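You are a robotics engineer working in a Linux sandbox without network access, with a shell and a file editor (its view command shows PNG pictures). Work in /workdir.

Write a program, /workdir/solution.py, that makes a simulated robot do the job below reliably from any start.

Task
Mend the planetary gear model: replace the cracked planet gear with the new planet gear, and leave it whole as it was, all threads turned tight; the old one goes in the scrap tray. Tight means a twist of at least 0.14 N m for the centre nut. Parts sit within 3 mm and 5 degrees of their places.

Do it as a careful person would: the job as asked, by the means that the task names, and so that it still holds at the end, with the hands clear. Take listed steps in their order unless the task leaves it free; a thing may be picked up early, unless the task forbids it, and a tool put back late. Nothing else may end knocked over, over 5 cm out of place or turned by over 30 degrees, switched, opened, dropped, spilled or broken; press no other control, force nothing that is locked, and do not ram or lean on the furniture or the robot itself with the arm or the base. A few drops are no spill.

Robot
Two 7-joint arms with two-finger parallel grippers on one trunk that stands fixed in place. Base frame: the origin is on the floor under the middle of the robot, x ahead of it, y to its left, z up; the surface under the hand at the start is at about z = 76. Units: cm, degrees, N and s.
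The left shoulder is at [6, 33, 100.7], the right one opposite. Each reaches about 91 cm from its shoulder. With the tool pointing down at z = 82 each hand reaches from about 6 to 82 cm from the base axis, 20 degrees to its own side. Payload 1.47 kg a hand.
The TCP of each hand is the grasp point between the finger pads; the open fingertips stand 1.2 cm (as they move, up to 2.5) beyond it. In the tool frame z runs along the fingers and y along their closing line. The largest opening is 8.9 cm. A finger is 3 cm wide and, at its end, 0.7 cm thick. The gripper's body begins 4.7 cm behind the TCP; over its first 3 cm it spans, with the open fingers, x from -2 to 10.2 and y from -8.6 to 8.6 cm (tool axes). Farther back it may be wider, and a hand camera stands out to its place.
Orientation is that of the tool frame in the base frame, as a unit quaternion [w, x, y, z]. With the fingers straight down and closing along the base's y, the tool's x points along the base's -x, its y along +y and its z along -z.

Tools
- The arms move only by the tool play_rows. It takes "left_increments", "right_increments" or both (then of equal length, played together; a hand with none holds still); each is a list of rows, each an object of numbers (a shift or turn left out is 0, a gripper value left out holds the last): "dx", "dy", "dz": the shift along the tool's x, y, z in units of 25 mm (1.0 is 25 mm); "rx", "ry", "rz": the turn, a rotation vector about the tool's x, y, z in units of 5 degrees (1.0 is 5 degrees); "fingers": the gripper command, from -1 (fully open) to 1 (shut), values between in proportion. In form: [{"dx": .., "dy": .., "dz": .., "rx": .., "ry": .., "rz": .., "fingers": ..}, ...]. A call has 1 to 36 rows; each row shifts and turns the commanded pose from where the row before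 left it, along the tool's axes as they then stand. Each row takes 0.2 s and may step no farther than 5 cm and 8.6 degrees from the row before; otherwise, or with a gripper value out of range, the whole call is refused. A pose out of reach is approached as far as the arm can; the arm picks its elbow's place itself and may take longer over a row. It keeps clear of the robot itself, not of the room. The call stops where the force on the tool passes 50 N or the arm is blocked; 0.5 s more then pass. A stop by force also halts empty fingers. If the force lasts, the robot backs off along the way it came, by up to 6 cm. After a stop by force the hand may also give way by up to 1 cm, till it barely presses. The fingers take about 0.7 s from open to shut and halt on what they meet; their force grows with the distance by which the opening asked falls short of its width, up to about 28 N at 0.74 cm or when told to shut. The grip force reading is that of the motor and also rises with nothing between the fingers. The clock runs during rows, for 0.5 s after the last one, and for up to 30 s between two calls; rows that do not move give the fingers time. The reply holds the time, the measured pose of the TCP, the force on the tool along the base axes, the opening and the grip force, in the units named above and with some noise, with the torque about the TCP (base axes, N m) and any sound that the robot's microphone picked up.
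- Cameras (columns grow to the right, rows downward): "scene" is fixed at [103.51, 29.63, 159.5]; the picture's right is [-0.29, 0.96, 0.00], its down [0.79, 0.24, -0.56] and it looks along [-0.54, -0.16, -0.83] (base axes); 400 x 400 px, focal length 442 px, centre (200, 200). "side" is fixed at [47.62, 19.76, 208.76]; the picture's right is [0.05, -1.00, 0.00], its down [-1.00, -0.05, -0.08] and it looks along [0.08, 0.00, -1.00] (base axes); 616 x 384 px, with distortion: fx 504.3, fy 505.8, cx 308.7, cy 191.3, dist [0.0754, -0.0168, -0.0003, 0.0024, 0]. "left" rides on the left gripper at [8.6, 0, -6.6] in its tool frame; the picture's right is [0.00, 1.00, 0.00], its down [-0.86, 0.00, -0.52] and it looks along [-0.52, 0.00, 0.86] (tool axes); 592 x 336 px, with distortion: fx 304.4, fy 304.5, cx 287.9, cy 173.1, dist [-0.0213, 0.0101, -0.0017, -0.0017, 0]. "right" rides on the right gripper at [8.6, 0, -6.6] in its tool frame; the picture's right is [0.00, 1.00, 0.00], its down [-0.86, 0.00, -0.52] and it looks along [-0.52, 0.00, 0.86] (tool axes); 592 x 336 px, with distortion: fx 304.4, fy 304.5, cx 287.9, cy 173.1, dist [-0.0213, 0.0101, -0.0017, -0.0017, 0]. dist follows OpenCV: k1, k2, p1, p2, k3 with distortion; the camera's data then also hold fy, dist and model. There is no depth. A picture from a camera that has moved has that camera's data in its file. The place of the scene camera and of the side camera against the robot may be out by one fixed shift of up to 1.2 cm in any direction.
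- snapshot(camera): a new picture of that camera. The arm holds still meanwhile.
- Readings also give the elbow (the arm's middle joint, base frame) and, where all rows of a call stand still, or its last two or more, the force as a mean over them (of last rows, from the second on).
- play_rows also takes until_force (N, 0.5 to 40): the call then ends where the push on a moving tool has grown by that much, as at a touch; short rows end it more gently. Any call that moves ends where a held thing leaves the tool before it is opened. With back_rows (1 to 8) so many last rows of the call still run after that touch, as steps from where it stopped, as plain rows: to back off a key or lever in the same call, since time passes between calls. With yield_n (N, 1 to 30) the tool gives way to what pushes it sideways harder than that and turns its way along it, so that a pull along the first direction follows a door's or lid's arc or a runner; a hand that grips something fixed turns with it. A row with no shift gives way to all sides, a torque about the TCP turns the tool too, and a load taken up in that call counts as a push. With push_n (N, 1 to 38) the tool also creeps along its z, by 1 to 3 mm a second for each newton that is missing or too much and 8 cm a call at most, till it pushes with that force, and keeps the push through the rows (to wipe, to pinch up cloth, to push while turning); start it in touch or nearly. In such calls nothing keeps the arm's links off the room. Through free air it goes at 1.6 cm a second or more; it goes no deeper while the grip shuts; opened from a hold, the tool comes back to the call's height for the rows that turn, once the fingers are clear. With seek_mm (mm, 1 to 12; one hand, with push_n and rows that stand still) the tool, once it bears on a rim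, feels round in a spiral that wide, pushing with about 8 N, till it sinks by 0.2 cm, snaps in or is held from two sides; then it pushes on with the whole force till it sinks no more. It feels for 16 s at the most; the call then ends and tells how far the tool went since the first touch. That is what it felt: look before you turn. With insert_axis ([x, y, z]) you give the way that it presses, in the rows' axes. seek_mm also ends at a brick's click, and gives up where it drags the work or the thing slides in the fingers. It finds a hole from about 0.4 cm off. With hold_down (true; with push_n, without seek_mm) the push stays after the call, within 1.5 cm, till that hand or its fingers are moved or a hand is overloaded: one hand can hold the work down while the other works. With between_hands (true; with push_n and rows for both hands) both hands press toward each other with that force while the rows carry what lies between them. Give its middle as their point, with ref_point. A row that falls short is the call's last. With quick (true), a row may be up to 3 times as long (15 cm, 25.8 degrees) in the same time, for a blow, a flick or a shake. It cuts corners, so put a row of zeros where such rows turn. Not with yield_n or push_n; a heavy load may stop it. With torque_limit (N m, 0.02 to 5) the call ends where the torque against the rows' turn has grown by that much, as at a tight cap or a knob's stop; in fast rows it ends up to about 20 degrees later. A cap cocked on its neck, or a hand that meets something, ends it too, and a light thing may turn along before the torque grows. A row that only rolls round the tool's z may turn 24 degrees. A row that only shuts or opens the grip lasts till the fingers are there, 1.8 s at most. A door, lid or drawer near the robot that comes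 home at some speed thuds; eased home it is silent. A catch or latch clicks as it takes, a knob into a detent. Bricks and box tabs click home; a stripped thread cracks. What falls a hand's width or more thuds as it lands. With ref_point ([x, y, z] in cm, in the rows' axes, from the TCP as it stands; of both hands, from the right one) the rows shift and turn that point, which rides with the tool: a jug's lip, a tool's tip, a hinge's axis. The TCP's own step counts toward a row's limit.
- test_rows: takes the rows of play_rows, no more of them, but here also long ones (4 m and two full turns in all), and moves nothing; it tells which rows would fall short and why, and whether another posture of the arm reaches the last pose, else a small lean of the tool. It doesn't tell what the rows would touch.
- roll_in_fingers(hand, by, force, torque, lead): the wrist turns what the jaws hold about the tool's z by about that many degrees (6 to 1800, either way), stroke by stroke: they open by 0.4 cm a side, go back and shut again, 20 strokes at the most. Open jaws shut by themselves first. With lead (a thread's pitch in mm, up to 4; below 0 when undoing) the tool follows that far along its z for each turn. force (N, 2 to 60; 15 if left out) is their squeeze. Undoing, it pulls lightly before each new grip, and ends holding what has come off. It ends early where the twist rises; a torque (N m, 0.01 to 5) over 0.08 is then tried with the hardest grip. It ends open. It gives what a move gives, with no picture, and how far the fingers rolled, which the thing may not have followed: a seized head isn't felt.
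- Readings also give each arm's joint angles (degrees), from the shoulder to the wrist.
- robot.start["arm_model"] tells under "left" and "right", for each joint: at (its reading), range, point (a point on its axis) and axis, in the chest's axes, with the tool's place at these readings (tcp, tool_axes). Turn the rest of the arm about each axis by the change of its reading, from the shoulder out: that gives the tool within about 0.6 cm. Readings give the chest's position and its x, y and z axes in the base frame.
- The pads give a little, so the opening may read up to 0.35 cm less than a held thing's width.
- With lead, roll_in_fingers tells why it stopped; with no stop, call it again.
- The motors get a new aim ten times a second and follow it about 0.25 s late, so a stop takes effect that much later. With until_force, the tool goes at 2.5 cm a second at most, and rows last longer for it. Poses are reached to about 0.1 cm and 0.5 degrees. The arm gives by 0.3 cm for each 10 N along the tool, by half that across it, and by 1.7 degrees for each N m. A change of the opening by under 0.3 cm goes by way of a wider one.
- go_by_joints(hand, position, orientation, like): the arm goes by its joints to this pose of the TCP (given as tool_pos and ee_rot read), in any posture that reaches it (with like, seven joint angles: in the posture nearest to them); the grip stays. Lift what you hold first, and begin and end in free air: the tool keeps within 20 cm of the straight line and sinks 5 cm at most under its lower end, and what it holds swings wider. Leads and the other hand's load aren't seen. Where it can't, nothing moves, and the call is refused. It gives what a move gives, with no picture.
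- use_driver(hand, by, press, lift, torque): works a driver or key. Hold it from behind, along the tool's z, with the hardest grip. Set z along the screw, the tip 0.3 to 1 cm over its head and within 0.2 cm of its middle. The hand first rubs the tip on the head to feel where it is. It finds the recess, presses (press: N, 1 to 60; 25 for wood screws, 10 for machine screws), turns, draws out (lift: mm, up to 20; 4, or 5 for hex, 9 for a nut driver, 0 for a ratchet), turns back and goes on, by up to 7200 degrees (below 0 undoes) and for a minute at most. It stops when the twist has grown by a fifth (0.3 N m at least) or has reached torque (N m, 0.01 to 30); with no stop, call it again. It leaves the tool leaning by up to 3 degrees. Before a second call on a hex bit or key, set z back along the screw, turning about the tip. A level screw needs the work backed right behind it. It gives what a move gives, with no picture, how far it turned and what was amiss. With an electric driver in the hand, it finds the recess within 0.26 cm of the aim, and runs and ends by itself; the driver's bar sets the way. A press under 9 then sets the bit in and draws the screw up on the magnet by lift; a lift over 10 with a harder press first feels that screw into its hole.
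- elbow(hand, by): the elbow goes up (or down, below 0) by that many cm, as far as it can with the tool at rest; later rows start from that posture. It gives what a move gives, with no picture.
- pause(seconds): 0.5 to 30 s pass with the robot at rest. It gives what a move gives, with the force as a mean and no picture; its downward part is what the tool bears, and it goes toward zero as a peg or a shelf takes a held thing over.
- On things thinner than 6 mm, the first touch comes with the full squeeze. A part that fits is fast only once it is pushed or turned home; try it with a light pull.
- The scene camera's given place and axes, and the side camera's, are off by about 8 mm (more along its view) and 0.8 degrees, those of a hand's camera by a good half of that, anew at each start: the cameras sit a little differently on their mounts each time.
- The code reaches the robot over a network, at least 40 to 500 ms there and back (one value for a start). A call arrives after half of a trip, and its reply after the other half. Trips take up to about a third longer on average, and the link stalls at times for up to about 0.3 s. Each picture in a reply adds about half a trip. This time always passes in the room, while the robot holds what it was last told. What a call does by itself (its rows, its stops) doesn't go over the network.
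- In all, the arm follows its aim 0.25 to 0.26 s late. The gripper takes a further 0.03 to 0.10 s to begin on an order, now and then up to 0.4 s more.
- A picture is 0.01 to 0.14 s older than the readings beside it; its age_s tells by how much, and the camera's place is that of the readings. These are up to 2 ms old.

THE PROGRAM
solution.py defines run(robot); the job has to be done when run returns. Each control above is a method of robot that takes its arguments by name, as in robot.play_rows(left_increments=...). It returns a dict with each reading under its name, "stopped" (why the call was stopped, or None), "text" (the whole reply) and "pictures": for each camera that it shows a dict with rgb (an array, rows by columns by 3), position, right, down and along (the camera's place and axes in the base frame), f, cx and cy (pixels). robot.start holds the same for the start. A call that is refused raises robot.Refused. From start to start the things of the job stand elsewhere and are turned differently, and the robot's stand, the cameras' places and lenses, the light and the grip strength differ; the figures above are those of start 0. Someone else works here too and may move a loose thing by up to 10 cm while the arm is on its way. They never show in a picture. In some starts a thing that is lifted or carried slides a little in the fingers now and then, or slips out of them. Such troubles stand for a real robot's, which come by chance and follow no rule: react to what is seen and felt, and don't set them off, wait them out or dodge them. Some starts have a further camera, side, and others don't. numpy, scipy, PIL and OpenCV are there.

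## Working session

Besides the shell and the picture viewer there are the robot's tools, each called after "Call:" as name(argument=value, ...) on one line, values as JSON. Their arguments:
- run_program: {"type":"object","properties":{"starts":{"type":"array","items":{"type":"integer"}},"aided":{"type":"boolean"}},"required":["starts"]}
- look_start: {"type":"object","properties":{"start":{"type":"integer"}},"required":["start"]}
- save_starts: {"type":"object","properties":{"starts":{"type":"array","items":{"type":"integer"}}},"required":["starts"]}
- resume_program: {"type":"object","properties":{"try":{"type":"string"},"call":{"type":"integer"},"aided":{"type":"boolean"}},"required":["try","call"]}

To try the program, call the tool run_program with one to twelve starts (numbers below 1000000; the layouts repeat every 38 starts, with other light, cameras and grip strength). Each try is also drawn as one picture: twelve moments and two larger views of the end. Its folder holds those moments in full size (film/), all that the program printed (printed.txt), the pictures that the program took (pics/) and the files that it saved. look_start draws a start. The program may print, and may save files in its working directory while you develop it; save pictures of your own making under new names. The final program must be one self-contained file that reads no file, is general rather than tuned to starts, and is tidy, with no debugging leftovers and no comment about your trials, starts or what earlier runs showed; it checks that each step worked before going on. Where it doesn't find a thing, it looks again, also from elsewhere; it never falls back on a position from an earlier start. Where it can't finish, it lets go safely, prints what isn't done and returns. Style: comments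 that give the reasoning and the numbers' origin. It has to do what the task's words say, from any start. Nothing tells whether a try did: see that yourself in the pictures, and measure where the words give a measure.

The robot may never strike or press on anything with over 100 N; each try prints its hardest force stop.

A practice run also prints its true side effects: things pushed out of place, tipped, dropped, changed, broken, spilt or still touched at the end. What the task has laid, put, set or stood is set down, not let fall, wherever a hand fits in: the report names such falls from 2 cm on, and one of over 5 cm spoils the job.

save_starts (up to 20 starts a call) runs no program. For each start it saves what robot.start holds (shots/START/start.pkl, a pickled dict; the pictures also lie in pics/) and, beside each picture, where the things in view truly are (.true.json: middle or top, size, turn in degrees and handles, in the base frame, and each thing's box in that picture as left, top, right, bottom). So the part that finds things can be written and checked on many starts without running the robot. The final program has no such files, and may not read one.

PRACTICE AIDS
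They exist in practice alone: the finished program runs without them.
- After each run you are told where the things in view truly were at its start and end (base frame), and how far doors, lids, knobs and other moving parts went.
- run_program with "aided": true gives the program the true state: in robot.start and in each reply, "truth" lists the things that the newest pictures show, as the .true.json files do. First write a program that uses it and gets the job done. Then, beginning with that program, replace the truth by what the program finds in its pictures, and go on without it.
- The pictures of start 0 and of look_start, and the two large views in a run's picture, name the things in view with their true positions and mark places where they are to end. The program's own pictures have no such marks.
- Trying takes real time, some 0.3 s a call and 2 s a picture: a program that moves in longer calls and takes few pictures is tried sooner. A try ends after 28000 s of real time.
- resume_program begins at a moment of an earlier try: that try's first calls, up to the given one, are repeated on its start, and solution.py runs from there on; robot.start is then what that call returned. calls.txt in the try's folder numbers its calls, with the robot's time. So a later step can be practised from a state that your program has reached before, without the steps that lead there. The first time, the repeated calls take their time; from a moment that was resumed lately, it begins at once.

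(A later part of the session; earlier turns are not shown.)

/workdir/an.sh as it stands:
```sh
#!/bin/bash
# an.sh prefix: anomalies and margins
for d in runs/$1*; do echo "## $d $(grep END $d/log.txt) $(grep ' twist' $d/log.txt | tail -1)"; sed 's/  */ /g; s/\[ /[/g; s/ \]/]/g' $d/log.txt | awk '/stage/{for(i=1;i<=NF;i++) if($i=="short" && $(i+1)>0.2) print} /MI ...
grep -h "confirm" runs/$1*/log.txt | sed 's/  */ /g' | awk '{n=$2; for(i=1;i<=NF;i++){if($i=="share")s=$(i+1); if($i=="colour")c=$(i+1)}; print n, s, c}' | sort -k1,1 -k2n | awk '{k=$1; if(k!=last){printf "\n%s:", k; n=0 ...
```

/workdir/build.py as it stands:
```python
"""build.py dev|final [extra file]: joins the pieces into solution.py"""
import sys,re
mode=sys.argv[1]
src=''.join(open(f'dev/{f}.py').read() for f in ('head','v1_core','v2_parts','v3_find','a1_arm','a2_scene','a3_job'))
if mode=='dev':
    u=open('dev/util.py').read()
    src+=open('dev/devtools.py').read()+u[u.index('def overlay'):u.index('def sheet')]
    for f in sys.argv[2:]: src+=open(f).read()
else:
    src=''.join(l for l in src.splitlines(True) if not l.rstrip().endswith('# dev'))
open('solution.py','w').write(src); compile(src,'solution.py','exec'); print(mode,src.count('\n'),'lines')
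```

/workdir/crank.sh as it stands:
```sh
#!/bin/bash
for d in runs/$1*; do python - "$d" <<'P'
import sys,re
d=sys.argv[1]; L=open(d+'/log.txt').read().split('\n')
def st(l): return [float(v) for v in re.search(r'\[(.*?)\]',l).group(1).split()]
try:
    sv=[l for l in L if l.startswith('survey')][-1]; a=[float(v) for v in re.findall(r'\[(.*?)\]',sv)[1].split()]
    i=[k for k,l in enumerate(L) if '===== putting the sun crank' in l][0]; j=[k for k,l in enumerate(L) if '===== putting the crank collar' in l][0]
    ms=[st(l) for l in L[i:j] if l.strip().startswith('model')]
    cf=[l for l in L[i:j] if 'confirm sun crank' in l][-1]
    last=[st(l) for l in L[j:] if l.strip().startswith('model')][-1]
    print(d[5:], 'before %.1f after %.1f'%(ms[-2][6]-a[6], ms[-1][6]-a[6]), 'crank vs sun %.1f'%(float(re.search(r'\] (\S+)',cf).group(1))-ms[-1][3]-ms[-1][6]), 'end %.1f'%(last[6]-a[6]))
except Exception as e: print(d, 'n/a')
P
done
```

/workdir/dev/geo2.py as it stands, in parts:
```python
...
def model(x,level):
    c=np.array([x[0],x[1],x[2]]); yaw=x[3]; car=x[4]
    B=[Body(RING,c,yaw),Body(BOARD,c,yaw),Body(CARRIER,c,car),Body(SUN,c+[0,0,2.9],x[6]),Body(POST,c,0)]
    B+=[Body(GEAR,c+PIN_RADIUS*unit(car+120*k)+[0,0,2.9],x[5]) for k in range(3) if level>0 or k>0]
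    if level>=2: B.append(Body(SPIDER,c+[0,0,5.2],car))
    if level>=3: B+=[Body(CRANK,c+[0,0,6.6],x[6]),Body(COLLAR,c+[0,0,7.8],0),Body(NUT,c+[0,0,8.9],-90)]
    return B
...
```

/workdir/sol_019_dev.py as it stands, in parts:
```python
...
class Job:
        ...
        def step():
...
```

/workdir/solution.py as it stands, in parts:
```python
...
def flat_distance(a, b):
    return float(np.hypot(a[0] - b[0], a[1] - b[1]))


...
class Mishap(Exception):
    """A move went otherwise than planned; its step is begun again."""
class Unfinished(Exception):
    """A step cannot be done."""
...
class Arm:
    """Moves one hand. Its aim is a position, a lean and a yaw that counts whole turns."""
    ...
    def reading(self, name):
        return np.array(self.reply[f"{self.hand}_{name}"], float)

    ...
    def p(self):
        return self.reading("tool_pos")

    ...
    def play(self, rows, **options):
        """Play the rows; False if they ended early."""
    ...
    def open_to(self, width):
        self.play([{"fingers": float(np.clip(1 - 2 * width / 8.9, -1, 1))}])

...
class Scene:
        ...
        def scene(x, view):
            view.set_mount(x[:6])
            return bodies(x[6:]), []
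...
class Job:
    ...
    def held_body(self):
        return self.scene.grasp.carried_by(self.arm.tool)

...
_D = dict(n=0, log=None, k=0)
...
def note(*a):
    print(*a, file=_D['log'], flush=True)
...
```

Call:
run_program(starts=[200,201,202,203,204,205,206,207,208,209,210,211])

```text
start 200: the program ran to its end; ended at 949 s after 609 calls; force stops 0; side effects: none; picture: runs/040_start200/film.png
truly, at the start (base frame, cm): planet carrier middle [56.8, 16.0, 80.3], turned -90.0 degrees; sun gear middle [56.8, 16.0, 81.3], turned -90.0 degrees; planet gear middle [64.9, -10.3, 77.2], turned 138.0 degrees; planet gear middle [59.7, 17.7, 80.0], turned -42.0 degrees; planet gear middle [53.9, 17.7, 80.1], turned 174.0 degrees; three-armed spider middle [56.8, 15.1, 81.7], turned -90.0 degrees; sun crank middle [58.8, 14.8, 84.2], turned -30.0 degrees; crank collar middle [56.8, 16.0, 84.3], turned -90.0 degrees; centre nut middle [56.8, 16.0, 85.6], turned -90.0 degrees; cracked planet gear middle [56.8, 12.6, 80.0], turned 102.0 degrees; scrap tray top [73.1, 34.4, 76.4], turned -86.0 degrees; planetary gear board middle [56.0, 16.0, 81.0], turned -90.0 degrees; dust cloth middle [46.2, -30.2, 76.1]
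truly, at the end (base frame, cm): planet carrier middle [56.8, 16.0, 80.3], turned -90.0 degrees; sun gear middle [56.8, 16.0, 81.3], turned -90.0 degrees; planet gear middle [56.8, 12.7, 80.0], turned 79.0 degrees; planet gear middle [59.7, 17.7, 80.0], turned -41.0 degrees; planet gear middle [53.9, 17.7, 80.1], turned 175.0 degrees; three-armed spider middle [56.8, 15.2, 81.7], turned -90.0 degrees; sun crank middle [58.9, 14.8, 84.2], turned -30.0 degrees; crank collar middle [56.8, 16.0, 84.3], turned -90.0 degrees; centre nut middle [56.8, 16.0, 85.6], turned -82.0 degrees; cracked planet gear middle [73.1, 34.5, 77.5], turned 102.0 degrees; scrap tray top [73.1, 34.4, 76.4], turned -86.0 degrees; scrap tray middle [73.1, 34.4, 77.5], turned -86.0 degrees; planetary gear board middle [56.0, 16.0, 81.0], turned -89.0 degrees; dust cloth middle [46.2, -30.2, 76.1]
truly, parts that move: cam crank turns from 0 (shut) to 360 (open) degrees: -0 at the start, -0 to -0 on the way, -0 at the end
The gear model is mended.

start 201: the program ran to its end; ended at 1066 s after 670 calls; force stops 0; side effects: none; picture: runs/040_start201/film.png
truly, at the start (base frame, cm): planet carrier middle [56.8, 16.0, 80.3], turned -90.0 degrees; sun gear middle [56.8, 16.0, 81.3], turned -90.0 degrees; planet gear middle [59.6, 0.2, 77.2], turned 79.0 degrees; planet gear middle [59.7, 17.7, 80.0], turned -42.0 degrees; planet gear middle [53.9, 17.7, 80.1], turned 174.0 degrees; three-armed spider middle [56.8, 15.2, 81.7], turned -90.0 degrees; sun crank middle [58.8, 14.8, 84.2], turned -30.0 degrees; crank collar middle [56.8, 16.0, 84.3], turned -90.0 degrees; centre nut middle [56.8, 16.0, 85.6], turned -90.0 degrees; cracked planet gear middle [56.8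, 12.6, 80.0], turned 102.0 degrees; scrap tray top [63.3, 37.3, 76.4], turned -72.0 degrees; planetary gear board middle [56.0, 16.0, 81.0], turned -90.0 degrees; scrap tray middle [63.3, 37.3, 77.5], turned -72.0 degrees
truly, at the end (base frame, cm): planet carrier middle [56.9, 16.0, 80.3], turned -90.0 degrees; sun gear middle [56.9, 16.0, 81.3], turned -90.0 degrees; planet gear middle [56.9, 12.7, 80.0], turned 6.0 degrees; planet gear middle [59.9, 17.7, 80.0], turned -42.0 degrees; planet gear middle [54.0, 17.7, 80.1], turned 174.0 degrees; three-armed spider middle [56.9, 15.2, 81.7], turned -90.0 degrees; sun crank middle [59.0, 14.8, 84.2], turned -30.0 degrees; crank collar middle [56.9, 16.0, 84.3], turned -97.0 degrees; centre nut middle [56.9, 16.0, 85.6], turned -32.0 degrees; cracked planet gear middle [63.6, 37.5, 77.5], turned 104.0 degrees; scrap tray top [63.3, 37.3, 76.4], turned -72.0 degrees; scrap tray middle [63.3, 37.3, 77.5], turned -72.0 degrees; planetary gear board middle [56.1, 16.0, 81.0], turned -90.0 degrees; dust cloth middle [46.2, -30.1, 76.1]
truly, parts that move: cam crank turns from 0 (shut) to 360 (open) degrees: -0 at the start, -0 to -0 on the way, -0 at the end; cam follower slides from -40 (shut) to 12 (open) mm: -0.6 at the start, -0.6 to -0.6 on the way, -0.6 at the end
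While screwing the nut on: the centre nut has slid in the fingers; trying again.
The gear model is mended.

start 202: the program ran to its end; ended at 1221 s after 645 calls; force stops 0; side effects: none; picture: runs/040_start202/film.png
truly, at the start (base frame, cm): planet carrier middle [56.8, 16.0, 80.3], turned -90.0 degrees; sun gear middle [56.8, 16.0, 81.3], turned -90.0 degrees; planet gear middle [51.9, -5.8, 77.2], turned 113.0 degrees; planet gear middle [59.7, 17.7, 80.0], turned -42.0 degrees; planet gear middle [53.9, 17.7, 80.1], turned 174.0 degrees; three-armed spider middle [56.8, 15.1, 81.7], turned -90.0 degrees; sun crank middle [58.8, 14.8, 84.2], turned -30.0 degrees; crank collar middle [56.8, 16.0, 84.3], turned -90.0 degrees; centre nut middle [56.8, 16.0, 85.6], turned -90.0 degrees; cracked planet gear middle [56.8, 12.6, 80.0], turned 102.0 degrees; scrap tray top [55.8, 36.3, 76.4], turned -96.0 degrees; scrap tray middle [55.8, 36.3, 77.5], turned -96.0 degrees; planetary gear board middle [56.0, 16.0, 81.0], turned -90.0 degrees; dust cloth middle [46.2, -30.2, 76.1]
truly, at the end (base frame, cm): planet carrier middle [56.8, 16.0, 80.3], turned -91.0 degrees; sun gear middle [56.8, 16.0, 81.3], turned -92.0 degrees; planet gear middle [56.7, 12.6, 80.0], turned 53.0 degrees; planet gear middle [59.8, 17.6, 80.0], turned -44.0 degrees; planet gear middle [53.9, 17.7, 80.1], turned 173.0 degrees; three-armed spider middle [56.8, 15.2, 81.7], turned -91.0 degrees; sun crank middle [58.8, 14.7, 84.2], turned -32.0 degrees; centre nut middle [56.8, 16.0, 85.6], turned -89.0 degrees; cracked planet gear middle [55.9, 36.4, 77.5], turned 103.0 degrees; scrap tray top [55.8, 36.3, 76.4], turned -96.0 degrees; scrap tray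 middle [55.8, 36.3, 77.5], turned -96.0 degrees; planetary gear board middle [56.0, 16.0, 81.0], turned -91.0 degrees; dust cloth middle [46.2, -30.2, 76.1]
While putting the sun crank on: the part has left the fingers; trying again.
The gear model is mended.

start 203: the program ran to its end; ended at 967 s after 620 calls; force stops 0; side effects: none; picture: runs/040_start203/film.png
truly, at the start (base frame, cm): planet carrier middle [71.8, 16.0, 80.3], turned -90.0 degrees; sun gear middle [71.8, 16.0, 81.3], turned -90.0 degrees; planet gear middle [69.1, -0.6, 77.2], turned -55.0 degrees; planet gear middle [74.7, 17.7, 80.0], turned -42.0 degrees; planet gear middle [68.9, 17.7, 80.1], turned 174.0 degrees; three-armed spider middle [71.8, 15.1, 81.7], turned -90.0 degrees; sun crank middle [73.8, 14.8, 84.2], turned -30.0 degrees; crank collar middle [71.8, 16.0, 84.3], turned -90.0 degrees; centre nut middle [71.8, 16.0, 85.6], turned -90.0 degrees; cracked planet gear middle [71.8, 12.6, 80.0], turned 102.0 degrees; scrap tray top [71.3, 35.5, 76.4], turned -104.0 degrees
truly, at the end (base frame, cm): planet carrier middle [71.8, 16.0, 80.3], turned -91.0 degrees; sun gear middle [71.9, 16.0, 81.3], turned -90.0 degrees; planet gear middle [71.8, 12.6, 80.0], turned -115.0 degrees; planet gear middle [74.8, 17.6, 80.0], turned -43.0 degrees; planet gear middle [68.9, 17.7, 80.1], turned 173.0 degrees; three-armed spider middle [71.8, 15.2, 81.7], turned -91.0 degrees; sun crank middle [73.9, 14.8, 84.2], turned -30.0 degrees; crank collar middle [71.9, 16.0, 84.3], turned -97.0 degrees; centre nut middle [71.9, 16.0, 85.6], turned -87.0 degrees; cracked planet gear middle [71.4, 35.4, 77.5], turned 101.0 degrees; scrap tray top [71.3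, 35.5, 76.4], turned -104.0 degrees; scrap tray middle [71.3, 35.5, 77.5], turned -104.0 degrees; planetary gear board middle [71.1, 16.0, 81.0], turned -91.0 degrees; dust cloth middle [61.2, -30.2, 76.1]
The gear model is mended.

start 204: the program ran to its end; ended at 1235 s after 721 calls; force stops 0; side effects: none; picture: runs/040_start204/film.png
truly, at the start (base frame, cm): planet carrier middle [56.8, 21.0, 80.3], turned -90.0 degrees; sun gear middle [56.8, 21.0, 81.3], turned -90.0 degrees; planet gear middle [62.6, -2.1, 77.2], turned -135.0 degrees; planet gear middle [59.7, 22.7, 80.0], turned -42.0 degrees; planet gear middle [53.9, 22.7, 80.1], turned 174.0 degrees; three-armed spider middle [56.8, 20.1, 81.7], turned -90.0 degrees; sun crank middle [58.8, 19.8, 84.2], turned -30.0 degrees; crank collar middle [56.8, 21.0, 84.3], turned -90.0 degrees; centre nut middle [56.8, 21.0, 85.6], turned -90.0 degrees; cracked planet gear middle [56.8, 17.6, 80.0], turned 102.0 degrees; scrap tray top [64.7, 40.1, 76.4], turned -76.0 degrees; planetary gear board middle [56.0, 21.0, 81.0], turned -90.0 degrees; scrap tray middle [64.7, 40.1, 77.5], turned -76.0 degrees; dust cloth middle [46.2, -25.2, 76.1]
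truly, at the end (base frame, cm): planet carrier middle [56.8, 21.0, 80.3], turned -91.0 degrees; sun gear middle [56.8, 21.0, 81.3], turned -91.0 degrees; planet gear middle [56.8, 17.6, 80.0], turned 77.0 degrees; planet gear middle [59.8, 22.6, 80.0], turned -43.0 degrees; planet gear middle [53.9, 22.7, 80.1], turned 173.0 degrees; three-armed spider middle [56.8, 20.1, 81.7], turned -91.0 degrees; sun crank middle [58.9, 19.8, 84.2], turned -31.0 degrees; crank collar middle [56.8, 21.0, 84.3], turned -85.0 degrees; centre nut middle [56.8, 21.0, 85.6], turned 85.0 degrees; cracked planet gear middle [64.8, 40.1, 77.5], turned 103.0 degrees; scrap tray top [64.7, 40.1, 76.4], turned -76.0 degrees; scrap tray middle [64.7, 40.1, 77.5], turned -76.0 degrees; planetary gear board middle [56.0, 21.0, 81.0], turned -91.0 degrees; dust cloth middle [46.2, -25.2, 76.1]
truly, parts that move: cam follower slides from -40 (shut) to 12 (open) mm: -0.6 at the start, -0.6 to -0.6 on the way, -0.6 at the end; cam crank turns from 0 (shut) to 360 (open) degrees: -0 at the start, -0 to -0 on the way, -0 at the end
While putting the new planet gear on: the new planet gear has slid in the fingers; trying again.
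While screwing the nut on: the centre nut has slid in the fingers; trying again.
The gear model is mended.

start 205: the program ran to its end; ended at 1014 s after 642 calls; force stops 0; side effects: none; picture: runs/040_start205/film.png
truly, at the start (base frame, cm): planet carrier middle [61.8, 16.0, 80.3], turned -90.0 degrees; sun gear middle [61.8, 16.0, 81.3], turned -90.0 degrees; planet gear middle [63.5, -2.9, 77.2], turned -4.0 degrees; planet gear middle [64.7, 17.7, 80.0], turned -42.0 degrees; planet gear middle [58.9, 17.7, 80.1], turned 174.0 degrees; three-armed spider middle [61.8, 15.1, 81.7], turned -90.0 degrees; sun crank middle [63.8, 14.8, 84.2], turned -30.0 degrees; crank collar middle [61.8, 16.0, 84.3], turned -90.0 degrees; centre nut middle [61.8, 16.0, 85.6], turned -90.0 degrees; cracked planet gear middle [61.8, 12.6, 80.0], turned 102.0 degrees; scrap tray top [66.3, 37.2, 76.4], turned -56.0 degrees; planetary gear board middle [61.0, 16.0, 81.0], turned -90.0 degrees; dust cloth middle [51.2, -30.2, 76.1]
truly, at the end (base frame, cm): planet carrier middle [61.8, 16.0, 80.3], turned -90.0 degrees; sun gear middle [61.9, 16.0, 81.3], turned -90.0 degrees; planet gear middle [61.9, 12.6, 80.0], turned -66.0 degrees; planet gear middle [64.8, 17.7, 80.0], turned -42.0 degrees; planet gear middle [58.9, 17.7, 80.1], turned 174.0 degrees; three-armed spider middle [61.8, 15.1, 81.7], turned -90.0 degrees; sun crank middle [63.9, 14.8, 84.2], turned -30.0 degrees; crank collar middle [61.8, 16.0, 84.3], turned -90.0 degrees; centre nut middle [61.8, 16.0, 85.6], turned -90.0 degrees; cracked planet gear middle [66.4, 37.1, 77.5], turned 104.0 degrees; scrap tray top [66.3, 37.2, 76.4], turned -56.0 degrees; scrap tray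 middle [66.3, 37.2, 77.5], turned -56.0 degrees; planetary gear board middle [61.0, 16.0, 81.0], turned -90.0 degrees; dust cloth middle [51.2, -30.2, 76.1]
The gear model is mended.

start 206: the program ran to its end; ended at 1115 s after 625 calls; force stops 0; side effects: none; picture: runs/040_start206/film.png
truly, at the start (base frame, cm): planet carrier middle [56.8, 26.0, 80.3], turned -90.0 degrees; sun gear middle [56.8, 26.0, 81.3], turned -90.0 degrees; planet gear middle [56.9, 9.2, 77.2], turned -175.0 degrees; planet gear middle [59.7, 27.7, 80.0], turned -42.0 degrees; planet gear middle [53.9, 27.7, 80.1], turned 174.0 degrees; three-armed spider middle [56.8, 25.2, 81.7], turned -90.0 degrees; sun crank middle [58.8, 24.8, 84.2], turned -30.0 degrees; crank collar middle [56.8, 26.0, 84.3], turned -90.0 degrees; centre nut middle [56.8, 26.0, 85.6], turned -90.0 degrees; cracked planet gear middle [56.8, 22.6, 80.0], turned 102.0 degrees; scrap tray top [57.2, 49.5, 76.4], turned -63.0 degrees; scrap tray middle [57.2, 49.5, 77.5], turned -63.0 degrees; planetary gear board middle [56.0, 26.0, 81.0], turned -90.0 degrees; dust cloth middle [46.2, -20.1, 76.1]
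truly, at the end (base frame, cm): planet carrier middle [56.8, 26.0, 80.3], turned -91.0 degrees; sun gear middle [56.8, 26.0, 81.3], turned -92.0 degrees; planet gear middle [56.7, 22.6, 80.1], turned 100.0 degrees; planet gear middle [59.8, 27.6, 80.0], turned -44.0 degrees; planet gear middle [53.9, 27.7, 80.1], turned 172.0 degrees; three-armed spider middle [56.8, 25.1, 81.7], turned -92.0 degrees; sun crank middle [58.8, 24.7, 84.2], turned -32.0 degrees; centre nut middle [56.8, 26.0, 85.6], turned -91.0 degrees; cracked planet gear middle [57.2, 49.6, 77.5], turned 104.0 degrees; scrap tray top [57.2, 49.5, 76.4], turned -63.0 degrees; scrap tray middle [57.2, 49.5, 77.5], turned -63.0 degrees; planetary gear board middle [56.0, 26.0, 81.0], turned -92.0 degrees; dust cloth middle [46.2, -20.1, 76.1]
The gear model is mended.

start 207: the program ran to its end; ended at 978 s after 625 calls; force stops 0; side effects: none; picture: runs/040_start207/film.png
truly, at the start (base frame, cm): planet carrier middle [71.8, 16.0, 80.3], turned -90.0 degrees; sun gear middle [71.8, 16.0, 81.3], turned -90.0 degrees; planet gear middle [63.6, -6.4, 77.2], turned 44.0 degrees; planet gear middle [74.7, 17.7, 80.0], turned -42.0 degrees; planet gear middle [68.9, 17.7, 80.1], turned 174.0 degrees; three-armed spider middle [71.8, 15.1, 81.7], turned -90.0 degrees; sun crank middle [73.8, 14.8, 84.2], turned -30.0 degrees; crank collar middle [71.8, 16.0, 84.3], turned -90.0 degrees; centre nut middle [71.8, 16.0, 85.6], turned -90.0 degrees; cracked planet gear middle [71.8, 12.6, 80.0], turned 102.0 degrees; scrap tray top [68.3, 37.0, 76.4], turned -89.0 degrees
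truly, at the end (base frame, cm): planet carrier middle [71.7, 16.0, 80.3], turned -90.0 degrees; sun gear middle [71.7, 16.0, 81.3], turned -90.0 degrees; planet gear middle [71.7, 12.6, 80.0], turned -19.0 degrees; planet gear middle [74.6, 17.7, 80.0], turned -42.0 degrees; planet gear middle [68.8, 17.7, 80.1], turned 173.0 degrees; three-armed spider middle [71.7, 15.2, 81.7], turned -90.0 degrees; sun crank middle [73.8, 14.9, 84.2], turned -30.0 degrees; crank collar middle [71.7, 16.0, 84.3], turned -97.0 degrees; centre nut middle [71.7, 16.0, 85.6], turned -155.0 degrees; cracked planet gear middle [68.3, 36.9, 77.5], turned 103.0 degrees; scrap tray top [68.3, 37.0, 76.4], turned -89.0 degrees; scrap tray middle [68.3, 37.0, 77.5], turned -89.0 degrees; planetary gear board middle [70.9, 16.0, 81.0], turned -90.0 degrees; dust cloth middle [61.2, -30.2, 76.1]
The gear model is mended.

start 208: the program ran to its end; ended at 1150 s after 616 calls; force stops 0; side effects: none; picture: runs/040_start208/film.png
truly, at the start (base frame, cm): planet carrier middle [61.8, 21.0, 80.3], turned -90.0 degrees; sun gear middle [61.8, 21.0, 81.3], turned -90.0 degrees; planet gear middle [60.9, -0.3, 77.2], turned 15.0 degrees; planet gear middle [64.7, 22.7, 80.0], turned -42.0 degrees; planet gear middle [58.9, 22.7, 80.1], turned 174.0 degrees; three-armed spider middle [61.8, 20.2, 81.7], turned -90.0 degrees; sun crank middle [63.8, 19.8, 84.2], turned -30.0 degrees; crank collar middle [61.8, 21.0, 84.3], turned -90.0 degrees; centre nut middle [61.8, 21.0, 85.6], turned -90.0 degrees; cracked planet gear middle [61.8, 17.6, 80.0], turned 102.0 degrees; scrap tray top [77.9, 41.0, 76.4], turned -71.0 degrees; planetary gear board middle [61.0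, 21.0, 81.0], turned -90.0 degrees; dust cloth middle [51.2, -25.1, 76.1]
truly, at the end (base frame, cm): planet carrier middle [61.9, 21.0, 80.3], turned -88.0 degrees; sun gear middle [61.9, 21.0, 81.3], turned -86.0 degrees; planet gear middle [62.0, 17.6, 80.0], turned -65.0 degrees; planet gear middle [64.8, 22.8, 80.0], turned -41.0 degrees; planet gear middle [58.9, 22.6, 80.1], turned 175.0 degrees; three-armed spider middle [61.9, 20.2, 81.7], turned -88.0 degrees; sun crank middle [64.0, 19.9, 84.2], turned -26.0 degrees; crank collar middle [61.9, 21.0, 84.3], turned -90.0 degrees; centre nut middle [61.9, 21.0, 85.6], turned -138.0 degrees; cracked planet gear middle [76.5, 41.0, 77.5], turned 58.0 degrees; scrap tray top [77.9, 41.0, 76.4], turned -71.0 degrees; scrap tray middle [77.9, 41.0, 77.5], turned -71.0 degrees; planetary gear board middle [61.1, 21.0, 81.0], turned -89.0 degrees; dust cloth middle [51.2, -25.1, 76.1]
truly, parts that move: cam crank turns from 0 (shut) to 360 (open) degrees: -0 at the start, -0 to -0 on the way, -0 at the end
The gear model is mended.

start 209: the program ran to its end; ended at 939 s after 627 calls; force stops 0; side effects: none; picture: runs/040_start209/film.png
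truly, at the start (base frame, cm): planet carrier middle [66.8, 26.0, 80.3], turned -90.0 degrees; sun gear middle [66.8, 26.0, 81.3], turned -90.0 degrees; planet gear middle [58.9, 10.8, 77.2], turned 24.0 degrees; planet gear middle [69.7, 27.7, 80.0], turned -42.0 degrees; planet gear middle [63.9, 27.7, 80.1], turned 174.0 degrees; three-armed spider middle [66.8, 25.1, 81.7], turned -90.0 degrees; sun crank middle [68.8, 24.8, 84.2], turned -30.0 degrees; crank collar middle [66.8, 26.0, 84.3], turned -90.0 degrees; centre nut middle [66.8, 26.0, 85.6], turned -90.0 degrees; cracked planet gear middle [66.8, 22.6, 80.0], turned 102.0 degrees; scrap tray top [61.3, 44.3, 76.4], turned -83.0 degrees; scrap tray middle [61.3, 44.3, 77.5], turned -83.0 degrees
truly, at the end (base frame, cm): planet carrier middle [66.8, 25.9, 80.3], turned -90.0 degrees; sun gear middle [66.8, 26.0, 81.3], turned -89.0 degrees; planet gear middle [66.8, 22.5, 80.0], turned -43.0 degrees; planet gear middle [69.7, 27.6, 80.0], turned -42.0 degrees; planet gear middle [63.9, 27.6, 80.1], turned 173.0 degrees; three-armed spider middle [66.8, 25.1, 81.7], turned -90.0 degrees; sun crank middle [68.9, 24.8, 84.2], turned -29.0 degrees; crank collar middle [66.8, 25.9, 84.3], turned -97.0 degrees; centre nut middle [66.8, 25.9, 85.6], turned -93.0 degrees; cracked planet gear middle [61.6, 44.3, 77.5], turned 106.0 degrees; scrap tray top [61.3, 44.3, 76.4], turned -83.0 degrees; scrap tray middle [61.3, 44.3, 77.5], turned -83.0 degrees; planetary gear board middle [66.0, 26.0, 81.0], turned -90.0 degrees; dust cloth middle [56.2, -20.2, 76.1]
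The gear model is mended.

start 210: the program ran to its end; ended at 991 s after 621 calls; force stops 0; side effects: none; picture: runs/040_start210/film.png
truly, at the start (base frame, cm): planet carrier middle [66.8, 26.0, 80.3], turned -90.0 degrees; sun gear middle [66.8, 26.0, 81.3], turned -90.0 degrees; planet gear middle [72.3, 2.5, 77.2], turned -14.0 degrees; planet gear middle [69.7, 27.7, 80.0], turned -42.0 degrees; planet gear middle [63.9, 27.7, 80.1], turned 174.0 degrees; three-armed spider middle [66.8, 25.2, 81.7], turned -90.0 degrees; sun crank middle [68.8, 24.8, 84.2], turned -30.0 degrees; crank collar middle [66.8, 26.0, 84.3], turned -90.0 degrees; centre nut middle [66.8, 26.0, 85.6], turned -90.0 degrees; cracked planet gear middle [66.8, 22.6, 80.0], turned 102.0 degrees; scrap tray top [74.0, 48.0, 76.4], turned -66.0 degrees; dust cloth middle [56.2, -20.1, 76.1]
truly, at the end (base frame, cm): planet carrier middle [66.8, 26.0, 80.3], turned -90.0 degrees; sun gear middle [66.8, 26.0, 81.3], turned -90.0 degrees; planet gear middle [66.8, 22.6, 80.0], turned -90.0 degrees; planet gear middle [69.8, 27.7, 80.0], turned -42.0 degrees; planet gear middle [63.9, 27.7, 80.1], turned 175.0 degrees; three-armed spider middle [66.8, 25.1, 81.7], turned -90.0 degrees; sun crank middle [68.9, 24.8, 84.2], turned -30.0 degrees; crank collar middle [66.8, 26.0, 84.3], turned -90.0 degrees; centre nut middle [66.8, 26.0, 85.6], turned -94.0 degrees; cracked planet gear middle [74.3, 48.1, 77.5], turned 101.0 degrees; scrap tray top [74.0, 48.0, 76.4], turned -66.0 degrees; scrap tray middle [74.0, 48.0, 77.5], turned -66.0 degrees; planetary gear board middle [66.0, 26.0, 81.0], turned -90.0 degrees; dust cloth middle [56.2, -20.1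, 76.1]
truly, parts that move: cam crank turns from 0 (shut) to 360 (open) degrees: -0 at the start, -0 to -0 on the way, -0 at the end; cam follower slides from -40 (shut) to 12 (open) mm: -0.6 at the start, -0.6 to -0.6 on the way, -0.6 at the end
The gear model is mended.

start 211: the program ran to its end; ended at 1170 s after 675 calls; force stops 0; side effects: none; picture: runs/040_start211/film.png
truly, at the start (base frame, cm): planet carrier middle [61.8, 21.0, 80.3], turned -90.0 degrees; sun gear middle [61.8, 21.0, 81.3], turned -90.0 degrees; planet gear middle [52.9, 1.8, 77.2], turned 179.0 degrees; planet gear middle [64.7, 22.7, 80.0], turned -42.0 degrees; planet gear middle [58.9, 22.7, 80.1], turned 174.0 degrees; three-armed spider middle [61.8, 20.1, 81.7], turned -90.0 degrees; sun crank middle [63.8, 19.8, 84.2], turned -30.0 degrees; crank collar middle [61.8, 21.0, 84.3], turned -90.0 degrees; centre nut middle [61.8, 21.0, 85.6], turned -90.0 degrees; cracked planet gear middle [61.8, 17.6, 80.0], turned 102.0 degrees; scrap tray top [73.3, 42.4, 76.4], turned -73.0 degrees; dust cloth middle [51.2, -25.2, 76.1]; planetary gear board middle [61.0, 21.0, 81.0], turned -90.0 degrees
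truly, at the end (base frame, cm): planet carrier middle [61.7, 21.0, 80.3], turned -92.0 degrees; sun gear middle [61.7, 21.0, 81.3], turned -93.0 degrees; planet gear middle [61.6, 17.7, 80.0], turned 100.0 degrees; planet gear middle [64.7, 22.6, 80.0], turned -44.0 degrees; planet gear middle [58.9, 22.9, 80.1], turned 172.0 degrees; three-armed spider middle [61.7, 20.2, 81.7], turned -93.0 degrees; sun crank middle [63.7, 19.7, 84.2], turned -33.0 degrees; crank collar middle [61.7, 21.0, 84.3], turned -88.0 degrees; centre nut middle [61.7, 21.0, 85.6], turned -150.0 degrees; cracked planet gear middle [73.8, 42.3, 77.5], turned 102.0 degrees; scrap tray top [73.3, 42.4, 76.4], turned -73.0 degrees; scrap tray middle [73.3, 42.4, 77.5], turned -73.0 degrees; planetary gear board middle [60.9, 21.1, 81.0], turned -92.0 degrees; dust cloth middle [51.2, -25.2, 76.1]
The gear model is mended.
```

```bash
cd /workdir && rm -rf dev_bak6 && cp -r dev dev_bak6; ./an.sh 040 150; grep -h "nut height" runs/040*/log.txt | tr '\n' ' '; ./crank.sh 040
```

```text
## runs/040_start200 END t 948.7 cpu 46 pictures 66    twist 156.0 0.232
 stage sun crank 1 [0. 0. 0.] short 0.21 off(tool) [0.06 0.] F [4.5 1.5 -3.3]
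 STOP 901.7 stopped in row 22 (left hand): the torque grew by the amount asked; the commanded pose is now the measured one [] [56.71 16.04 87.44] w 2.
## runs/040_start201 END t 1066.0 cpu 45 pictures 70    twist 145.9 0.316
 stage crank collar 0 [0. 0. 0.] short 2.36 off(tool) [0.07 -0.04] F [-1. -2.2 -0.5]
MISHAP screwing the nut on the centre nut has slid in the fingers
 STOP 981.8 stopped in row 21 (left hand): the torque grew by the amount asked; the commanded pose is now the measured one [] [56.74 16.11 87.53] w 2.
## runs/040_start202 END t 1221.1 cpu 82 pictures 77    twist 148.9 0.24
 STOP 639.5 stopped in row 9 (left hand): the held thing left the tool; the commanded pose is now the measured one [] [46.19 16.82 83.67] w 0.02
MISHAP putting the sun crank on the part has left the fingers
 examined sun crank [43.6 16.6 77.] [41.36 18.11 76.86] tilt 44 score 0.82
 rescue cost 64
 examined sun crank [39.2 14.2 77.] [37.23 13.4 75.99] tilt 2 score 0.88
 STOP 1139.3 stopped in row 21 (left hand): the torque grew by the amount asked; the commanded pose is now the measured one [] [56.7 16.07 87.62] w 2.
## runs/040_start203 END t 967.0 cpu 45 pictures 66    twist 89.4 0.234
 STOP 883.4 stopped in row 30 (left hand): the torque grew by the amount asked; the commanded pose is now the measured one [] [71.89 15.97 87.56] w 2.
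## runs/040_start204 END t 1234.7 cpu 49 pictures 75    twist 141.0 0.271
MISHAP putting the new planet gear on the new planet gear has slid in the fingers
 stage crank collar 0 [0. 0. 0.] short 2.32 off(tool) [0.02 -0.02] F [-1.1 0. 0.2]
 stage crank collar 0 [0. 0. 0.] short 2.33 off(tool) [0.03 -0.01] F [-0.4 0.2 0.]
MISHAP screwing the nut on the centre nut has slid in the fingers
 STOP 1131.0 stopped in row 21 (left hand): the torque grew by the amount asked; the commanded pose is now the measured one [] [56.79 21.04 87.56] w 2
## runs/040_start205 END t 1014.4 cpu 46 pictures 66    twist 144.5 0.278
 stage new planet gear 1 [0. 0. 0.] short 1.06 off(tool) [0.04 -0.04] F [0.1 0.4 0.9]
 stage new planet gear 1 [0. 0. 0.] short 1.04 off(tool) [0.03 -0.05] F [0. -0.6 -0.5]
 stage new planet gear 1 [0. 0. 0.06] short 1.01 off(tool) [0.02 -0.02] F [0.3 0.8 -0.5]
 STOP 932.2 stopped in row 22 (left hand): the torque grew by the amount asked; the commanded pose is now the measured one [] [61.7 16. 87.32] w 2.6
## runs/040_start206 END t 1115.0 cpu 46 pictures 67    twist 148.5 0.239
 STOP 1037.5 stopped in row 21 (left hand): the torque grew by the amount asked; the commanded pose is now the measured one [] [56.74 25.99 87.31] w 2
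## runs/040_start207 END t 978.2 cpu 45 pictures 66    twist 141.5 0.255
 STOP 901.9 stopped in row 21 (left hand): the torque grew by the amount asked; the commanded pose is now the measured one [] [71.9 15.89 87.36] w 2.6
## runs/040_start208 END t 1149.7 cpu 46 pictures 66    twist 220.8 0.244
 stage sun crank 1 [0. 0. 0.] short 1.11 off(tool) [0.15 -0.] F [0. 0.4 -0.4]
 STOP 1086.6 stopped in row 11 (left hand): the torque grew by the amount asked; the commanded pose is now the measured one [] [61.76 20.92 87.53] w 2
## runs/040_start209 END t 938.6 cpu 46 pictures 66    twist 84.6 0.34
 STOP 865.9 stopped in row 30 (left hand): the torque grew by the amount asked; the commanded pose is now the measured one [] [66.84 25.81 87.63] w 2.
## runs/040_start210 END t 991.3 cpu 47 pictures 67    twist 144.0 0.269
 stage new planet gear 1 [0. 0. 0.] short 1.04 off(tool) [0.03 -0.06] F [-0.1 0.1 0.4]
 STOP 923.0 stopped in row 21 (left hand): the torque grew by the amount asked; the commanded pose is now the measured one [] [66.8 25.99 87.78] w 2.5
## runs/040_start211 END t 1170.0 cpu 46 pictures 66    twist 146.6 0.237
 STOP 1065.8 stopped in row 21 (left hand): the torque grew by the amount asked; the commanded pose is now the measured one [] [61.76 20.98 87.36] w 2

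centre: 0.67/0.69 0.69/0.81 0.7/0.83 0.71/0.8 0.71/0.84 0.73/0.8
cracked: 0.69/0.97 0.75/0.97 0.75/0.97 0.76/1.0 0.77/0.97 0.77/1.0
crank: 0.65/0.91 0.68/0.9 0.71/0.93 0.74/0.93 0.75/0.92 0.77/0.92
gear: 0.67/0.81 0.67/0.86 0.68/0.87 0.69/0.83 0.69/0.88 0.7/0.8
new: 0.76/1.0 0.78/1.0 0.78/1.0 0.79/1.0 0.79/1.0 0.8/1.0
scrap: 0.45/0.88 0.53/0.87 0.54/0.87 0.55/0.88 0.55/0.92 0.56/0.87
spider: 0.6/1.0 0.6/1.0 0.63/1.0 0.64/1.0 0.65/1.0 0.66/1.0
sun: 0.62/0.98 0.66/1.0 0.68/0.98 0.69/0.99 0.69/0.99 0.7/0.99
   nut height [-0.05  0.02  0.71]    nut height [-0.12  0.06  0.72]    nut height [-0.13  0.16  0.72]    nut height [-0.05  0.01  0.64]    nut height [-0.16 -0.02  0.74]    nut height [-0.05  0.07  0.71]    nut height [-0.02  0.05  0.75]    nut height [-0.07 -0.01  0.73]    nut height [0.02 0.15 0.69]    nut height [0.03 0.03 0.65]    nut height [-0.06 -0.    0.73]    nut height [-0.12  0.01  0.74] 040_start200 before -0.8 after -0.6 crank vs sun -0.5 end -0.2
040_start201 before -6.7 after -2.0 crank vs sun 1.6 end -2.2
040_start202 before -0.0 after -0.1 crank vs sun -0.5 end 0.2
040_start203 before -0.9 after -0.8 crank vs sun 0.5 end -0.8
040_start204 before 2.6 after 0.7 crank vs sun -0.5 end 1.2
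040_start205 before 5.1 after 2.0 crank vs sun -1.8 end 2.3
040_start206 before 3.7 after 1.2 crank vs sun 0.2 end -0.4
040_start207 before 0.2 after 0.5 crank vs sun -0.3 end 1.0
040_start208 before 7.5 after 2.3 crank vs sun -2.3 end 4.8
040_start209 before 1.4 after 1.9 crank vs sun -1.1 end 1.5
040_start210 before 5.9 after 0.2 crank vs sun -0.2 end 0.6
040_start211 before -1.2 after -0.9 crank vs sun -0.4 end -0.6
```

View /workdir/runs/040_start202/film.png

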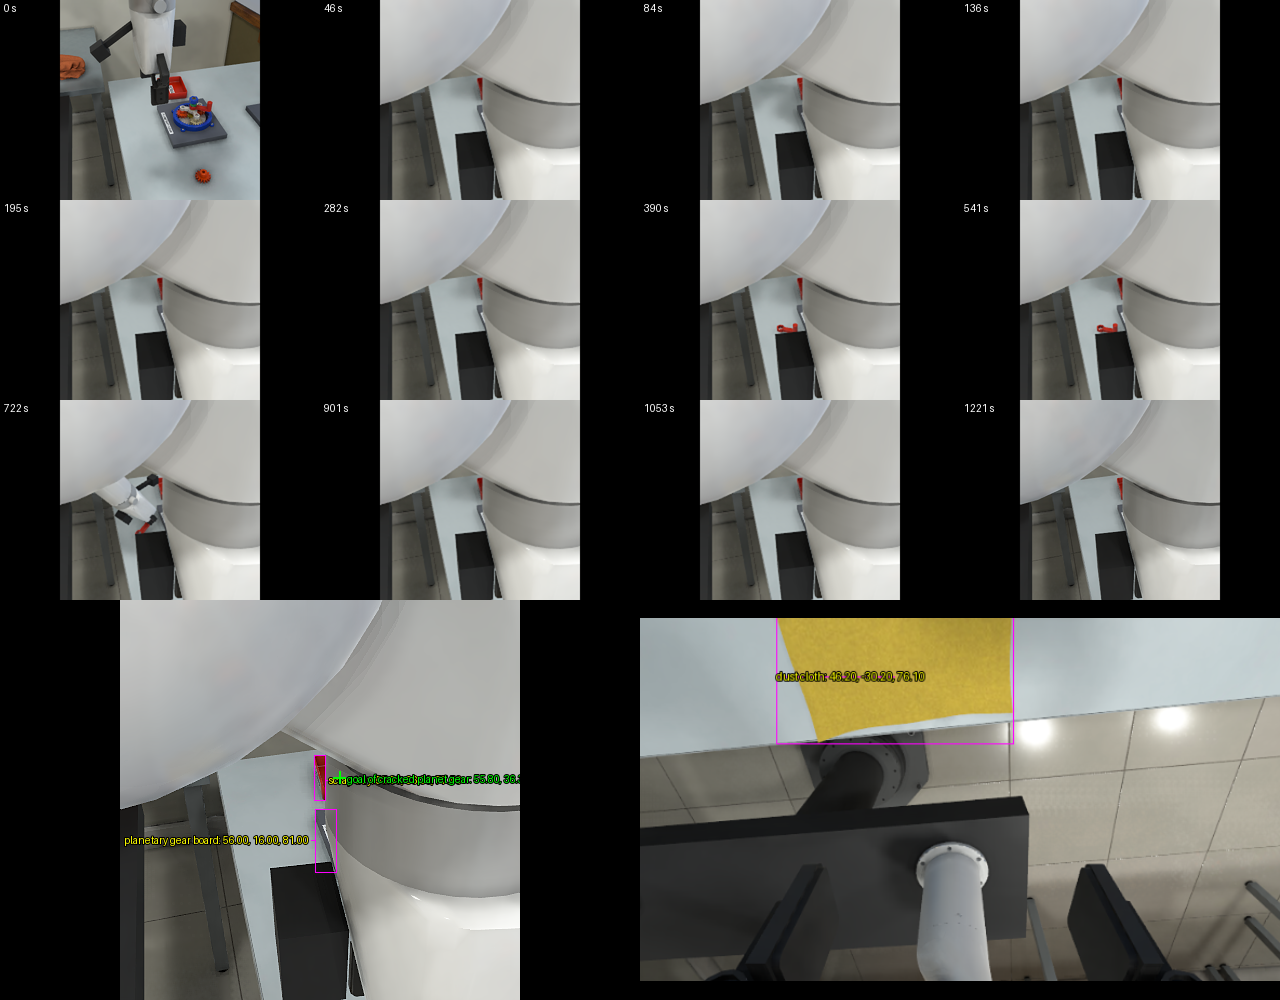

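```bash
cd /workdir && sed 's/  */ /g; s/\[ /[/g; s/ \]/]/g' runs/040_start208/log.txt | awk '/^survey/{print} /===== putting the sun crank/{f=1} f' | grep -E "survey|=====|model|stage|confirm sun" | cut -c1-130; echo; sed 's/  */ /g; s/\[ /[/g; s/ \]/]/g' runs/040_start211/log.txt | grep -E "survey|=====| model" | cut -c1-75 | grep -v confirm
```

```text
survey [0.16 -0.06 -1.33 -0.23 0.43 0.14] [61.8 20.99 76. -90.11 -0.03 -0.1 60.02 -0.06] [0.82 0.87 0.66 0.74 0.63 0.7 0.51 0.68 0
===== putting the sun crank on t 661.5
 model [61.79 21.07 76. -89.82 1.68 -4.01 67.13 0.85] [0.75 0.7 0.64 0.78 0.52 0.74 0.88 0.71 0.86]
 confirm sun crank [44.87 21.38 76.] -29.3 tilt 0.0 share 0.7 colour 1.0
 model [61.77 21.09 76. -89.94 1.78 -4.15 67.55 0.85] [0.76 0.73 0.67 0.77 0. 0.81 0. 0.79 0.77]
 stage sun crank 0 [0. 0. 0.] short 0.1 off(tool) [-0.1 -0.09] F [-0.4 0.1 0.]
 stage sun crank 1 [0. 0. 0.] short 1.11 off(tool) [0.15 -0.] F [0. 0.4 -0.4]
 stage sun crank 1 [0. 0. 0.] short 0.15 off(tool) [0.04 0.05] F [2. -0.5 -0.8]
 model [61.78 21.08 76. -89.92 0.66 -1.28 62.29 0.85] [0.77 0.94 0.66 0.64 0.9 0.74 0.73 0.66 0.89]
 confirm sun crank [61.78 21.09 82.47] -29.9 tilt 0.8 share 0.82 colour 1.0
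===== putting the crank collar on t 737.5
 model [61.79 21.08 76. -89.81 0.45 -0.93 61.61 0.85] [0.72 0.76 0.72 0.71 0.57 0.76 0.85 0.81 0.91 0.56]
 stage crank collar 0 [0. 0. 0.] short 0.12 off(tool) [0.06 -0.02] F [0.9 2.7 0.7]
 model [61.77 21.08 76. -89.72 0.41 -0.79 61.84 0.85] [0.72 0.78 0.72 0.7 0.45 0.72 0.69 0.8 0.9 0.56]
===== screwing the nut on t 789.7
 model [61.81 21.07 76. -89.91 0.54 -0.7 62.81 0.87] [0.77 0.99 0.7 0.66 0.77 0.52 0.13 0.57 0.88 0.75 0.85]
 stage centre nut 0 [0. 0. 0.] short 0.09 off(tool) [0.03 0.] F [-0.7 -3.4 -1.]
 model [61.9 20.97 76. -88.84 0.71 -0.99 64.81 0.88] [0.8 0.83 0.64 0.81 0.47 0.49 0.47 0.84 0.91 0.65 0.89]
===== checking that the cracked gear is still in the tray t 1131.3

===== getting ready t 0.0
===== surveying t 7.3
 sighting gear model [61.8 20.6 75.] 0.96
survey [-0.37 0.11 -0.99 -0.25 0.09 -0.13] [61.79 20.99 76.04 -89.79 -0.01 
===== taking the centre nut off t 87.8
 model [61.8 20.98 76.04 -89.77 -0.06 0.08 59.84 2.17] [0.74 0.9 0.72 0.86 
===== taking the crank collar off t 303.2
 model [61.54 21.14 76.04 -89.73 0. -0.16 59.98 2.13] [0.74 0.94 0.76 0.87 
===== taking the sun crank off t 357.8
 model [61.57 21.14 76.04 -89.68 -0.01 -0.09 59.69 2.13] [0.7 0.92 0.72 0.8
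===== taking the spider off t 407.4
 model [61.47 21.18 76.04 -89.67 -0.04 -0.24 59.42 2.13] [0.71 0.93 0.72 0.
===== scrapping the cracked gear t 458.8
 model [61.45 21.16 76.03 -89.63 0.01 -0.31 59.49 2.13] [0.76 0.96 0.82 0.8
===== putting the new planet gear on t 522.1
 model [61.44 21.16 76.03 -89.76 0.88 -2.27 63.97 2.13] [0.87 1. 0.83 0.8 0
 model [61.47 21.19 76.03 -89.76 0.94 -2.37 64.25 2.13] [0.93 0.91 0.88 0.9
 model [61.43 21.21 76.03 -89.72 -0.26 0.25 58.86 2.13] [0.92 1. 0.79 0.85 
===== putting the spider on t 580.2
 model [61.48 21.2 76.03 -89.67 -0.3 0.14 58.72 2.13] [0.87 1. 0.79 0.84 0.
 model [61.45 21.18 76.03 -89.71 -0.31 -0. 58.65 2.13] [0.87 0.74 0.79 0.53
 model [61.44 21.2 76.03 -89.6 -0.44 0.56 57.66 2.13] [0.78 0.95 0.7 0.77 0
===== putting the sun crank on t 654.4
 model [61.41 21.18 76.03 -89.61 -0.19 0.45 58.45 2.13] [0.76 0.93 0.69 0.7
 model [61.45 21.19 76.03 -89.8 -0.09 0.44 58.86 2.13] [0.78 0.98 0.69 0.83
 model [61.45 21.19 76.03 -89.78 0. 0.5 59.18 2.13] [0.77 0.97 0.66 0.81 0.
===== putting the crank collar on t 724.9
 model [61.44 21.18 76.03 -89.78 0.09 0.58 59.81 2.13] [0.8 0.84 0.75 0.78 
 model [61.43 21.19 76.03 -89.7 -0.04 0.68 59.39 2.13] [0.77 0.9 0.73 0.83 
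===== screwing the nut on t 777.4
 model [61.46 21.19 76.03 -89.71 -0.02 0.8 59.52 2.14] [0.82 1. 0.8 0.8 0.6
 model [61.69 21.07 76.03 -92.28 -0.02 0.61 59.51 2.15] [0.76 0.96 0.69 0.5
===== checking that the cracked gear is still in the tray t 1152.6
```

```bash
cd /workdir && cat > dev/probe_drop3.py <<'E'


# ---- practice only: opens the fingers once while a large part is carried, and ends before the collar goes on
_attempt, _follow, _steps = Job.attempt, Arm.follow, Job.steps
def attempt(self, what, step):
    _D['drop'] = what not in _D.setdefault('done', set()) and ('crank o' in what or 'spider off' in what or 'new planet' in what); _D['done'].add(what); _D['job'] = self
    _D.setdefault('rng', np.random.default_rng(int(abs(self.arm.p[0] * 1000 + self.arm.p[1] * 77 + 1e4 * self.arm.reading('force').sum()))))
    def timed():
        if self.arm.reply['time_s'] > 2100: raise Unfinished('practice time is over')
        return step()
    return _attempt(self, what, timed)
def follow(self, poses):
    job = _D['job']
    if _D['drop'] and self.reply['time_s'] < 1600:
        want = _D['rng'].uniform(1.5, 10)
        d = [flat_distance(p[0], job.model.axis) for p in poses]
        k = int(np.argmin(np.abs(np.array(d) - want)))
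        _D['drop'] = False
        _follow(self, poses[:k + 1])
        note('DROP', job.scene.held.name, 'dist', round(d[k], 1), 'height', round(job.held_body().p[2] - 76, 1), self.p)
        self.open_to(self.width + 0.8); self.play([{}] * 2); self.open_to(0)
        raise Mishap('dropped on purpose')
    return _follow(self, poses)
Job.attempt, Arm.follow, Job.steps = attempt, follow, lambda self: _steps(self)[:8]
_print = print
def print(*a, **k):
    if 'file' in k or not str(a[0]).startswith('While'): _print(*a, **k)
E
python build.py dev dev/probe_drop3.py
```

```text
dev 2160 lines
```

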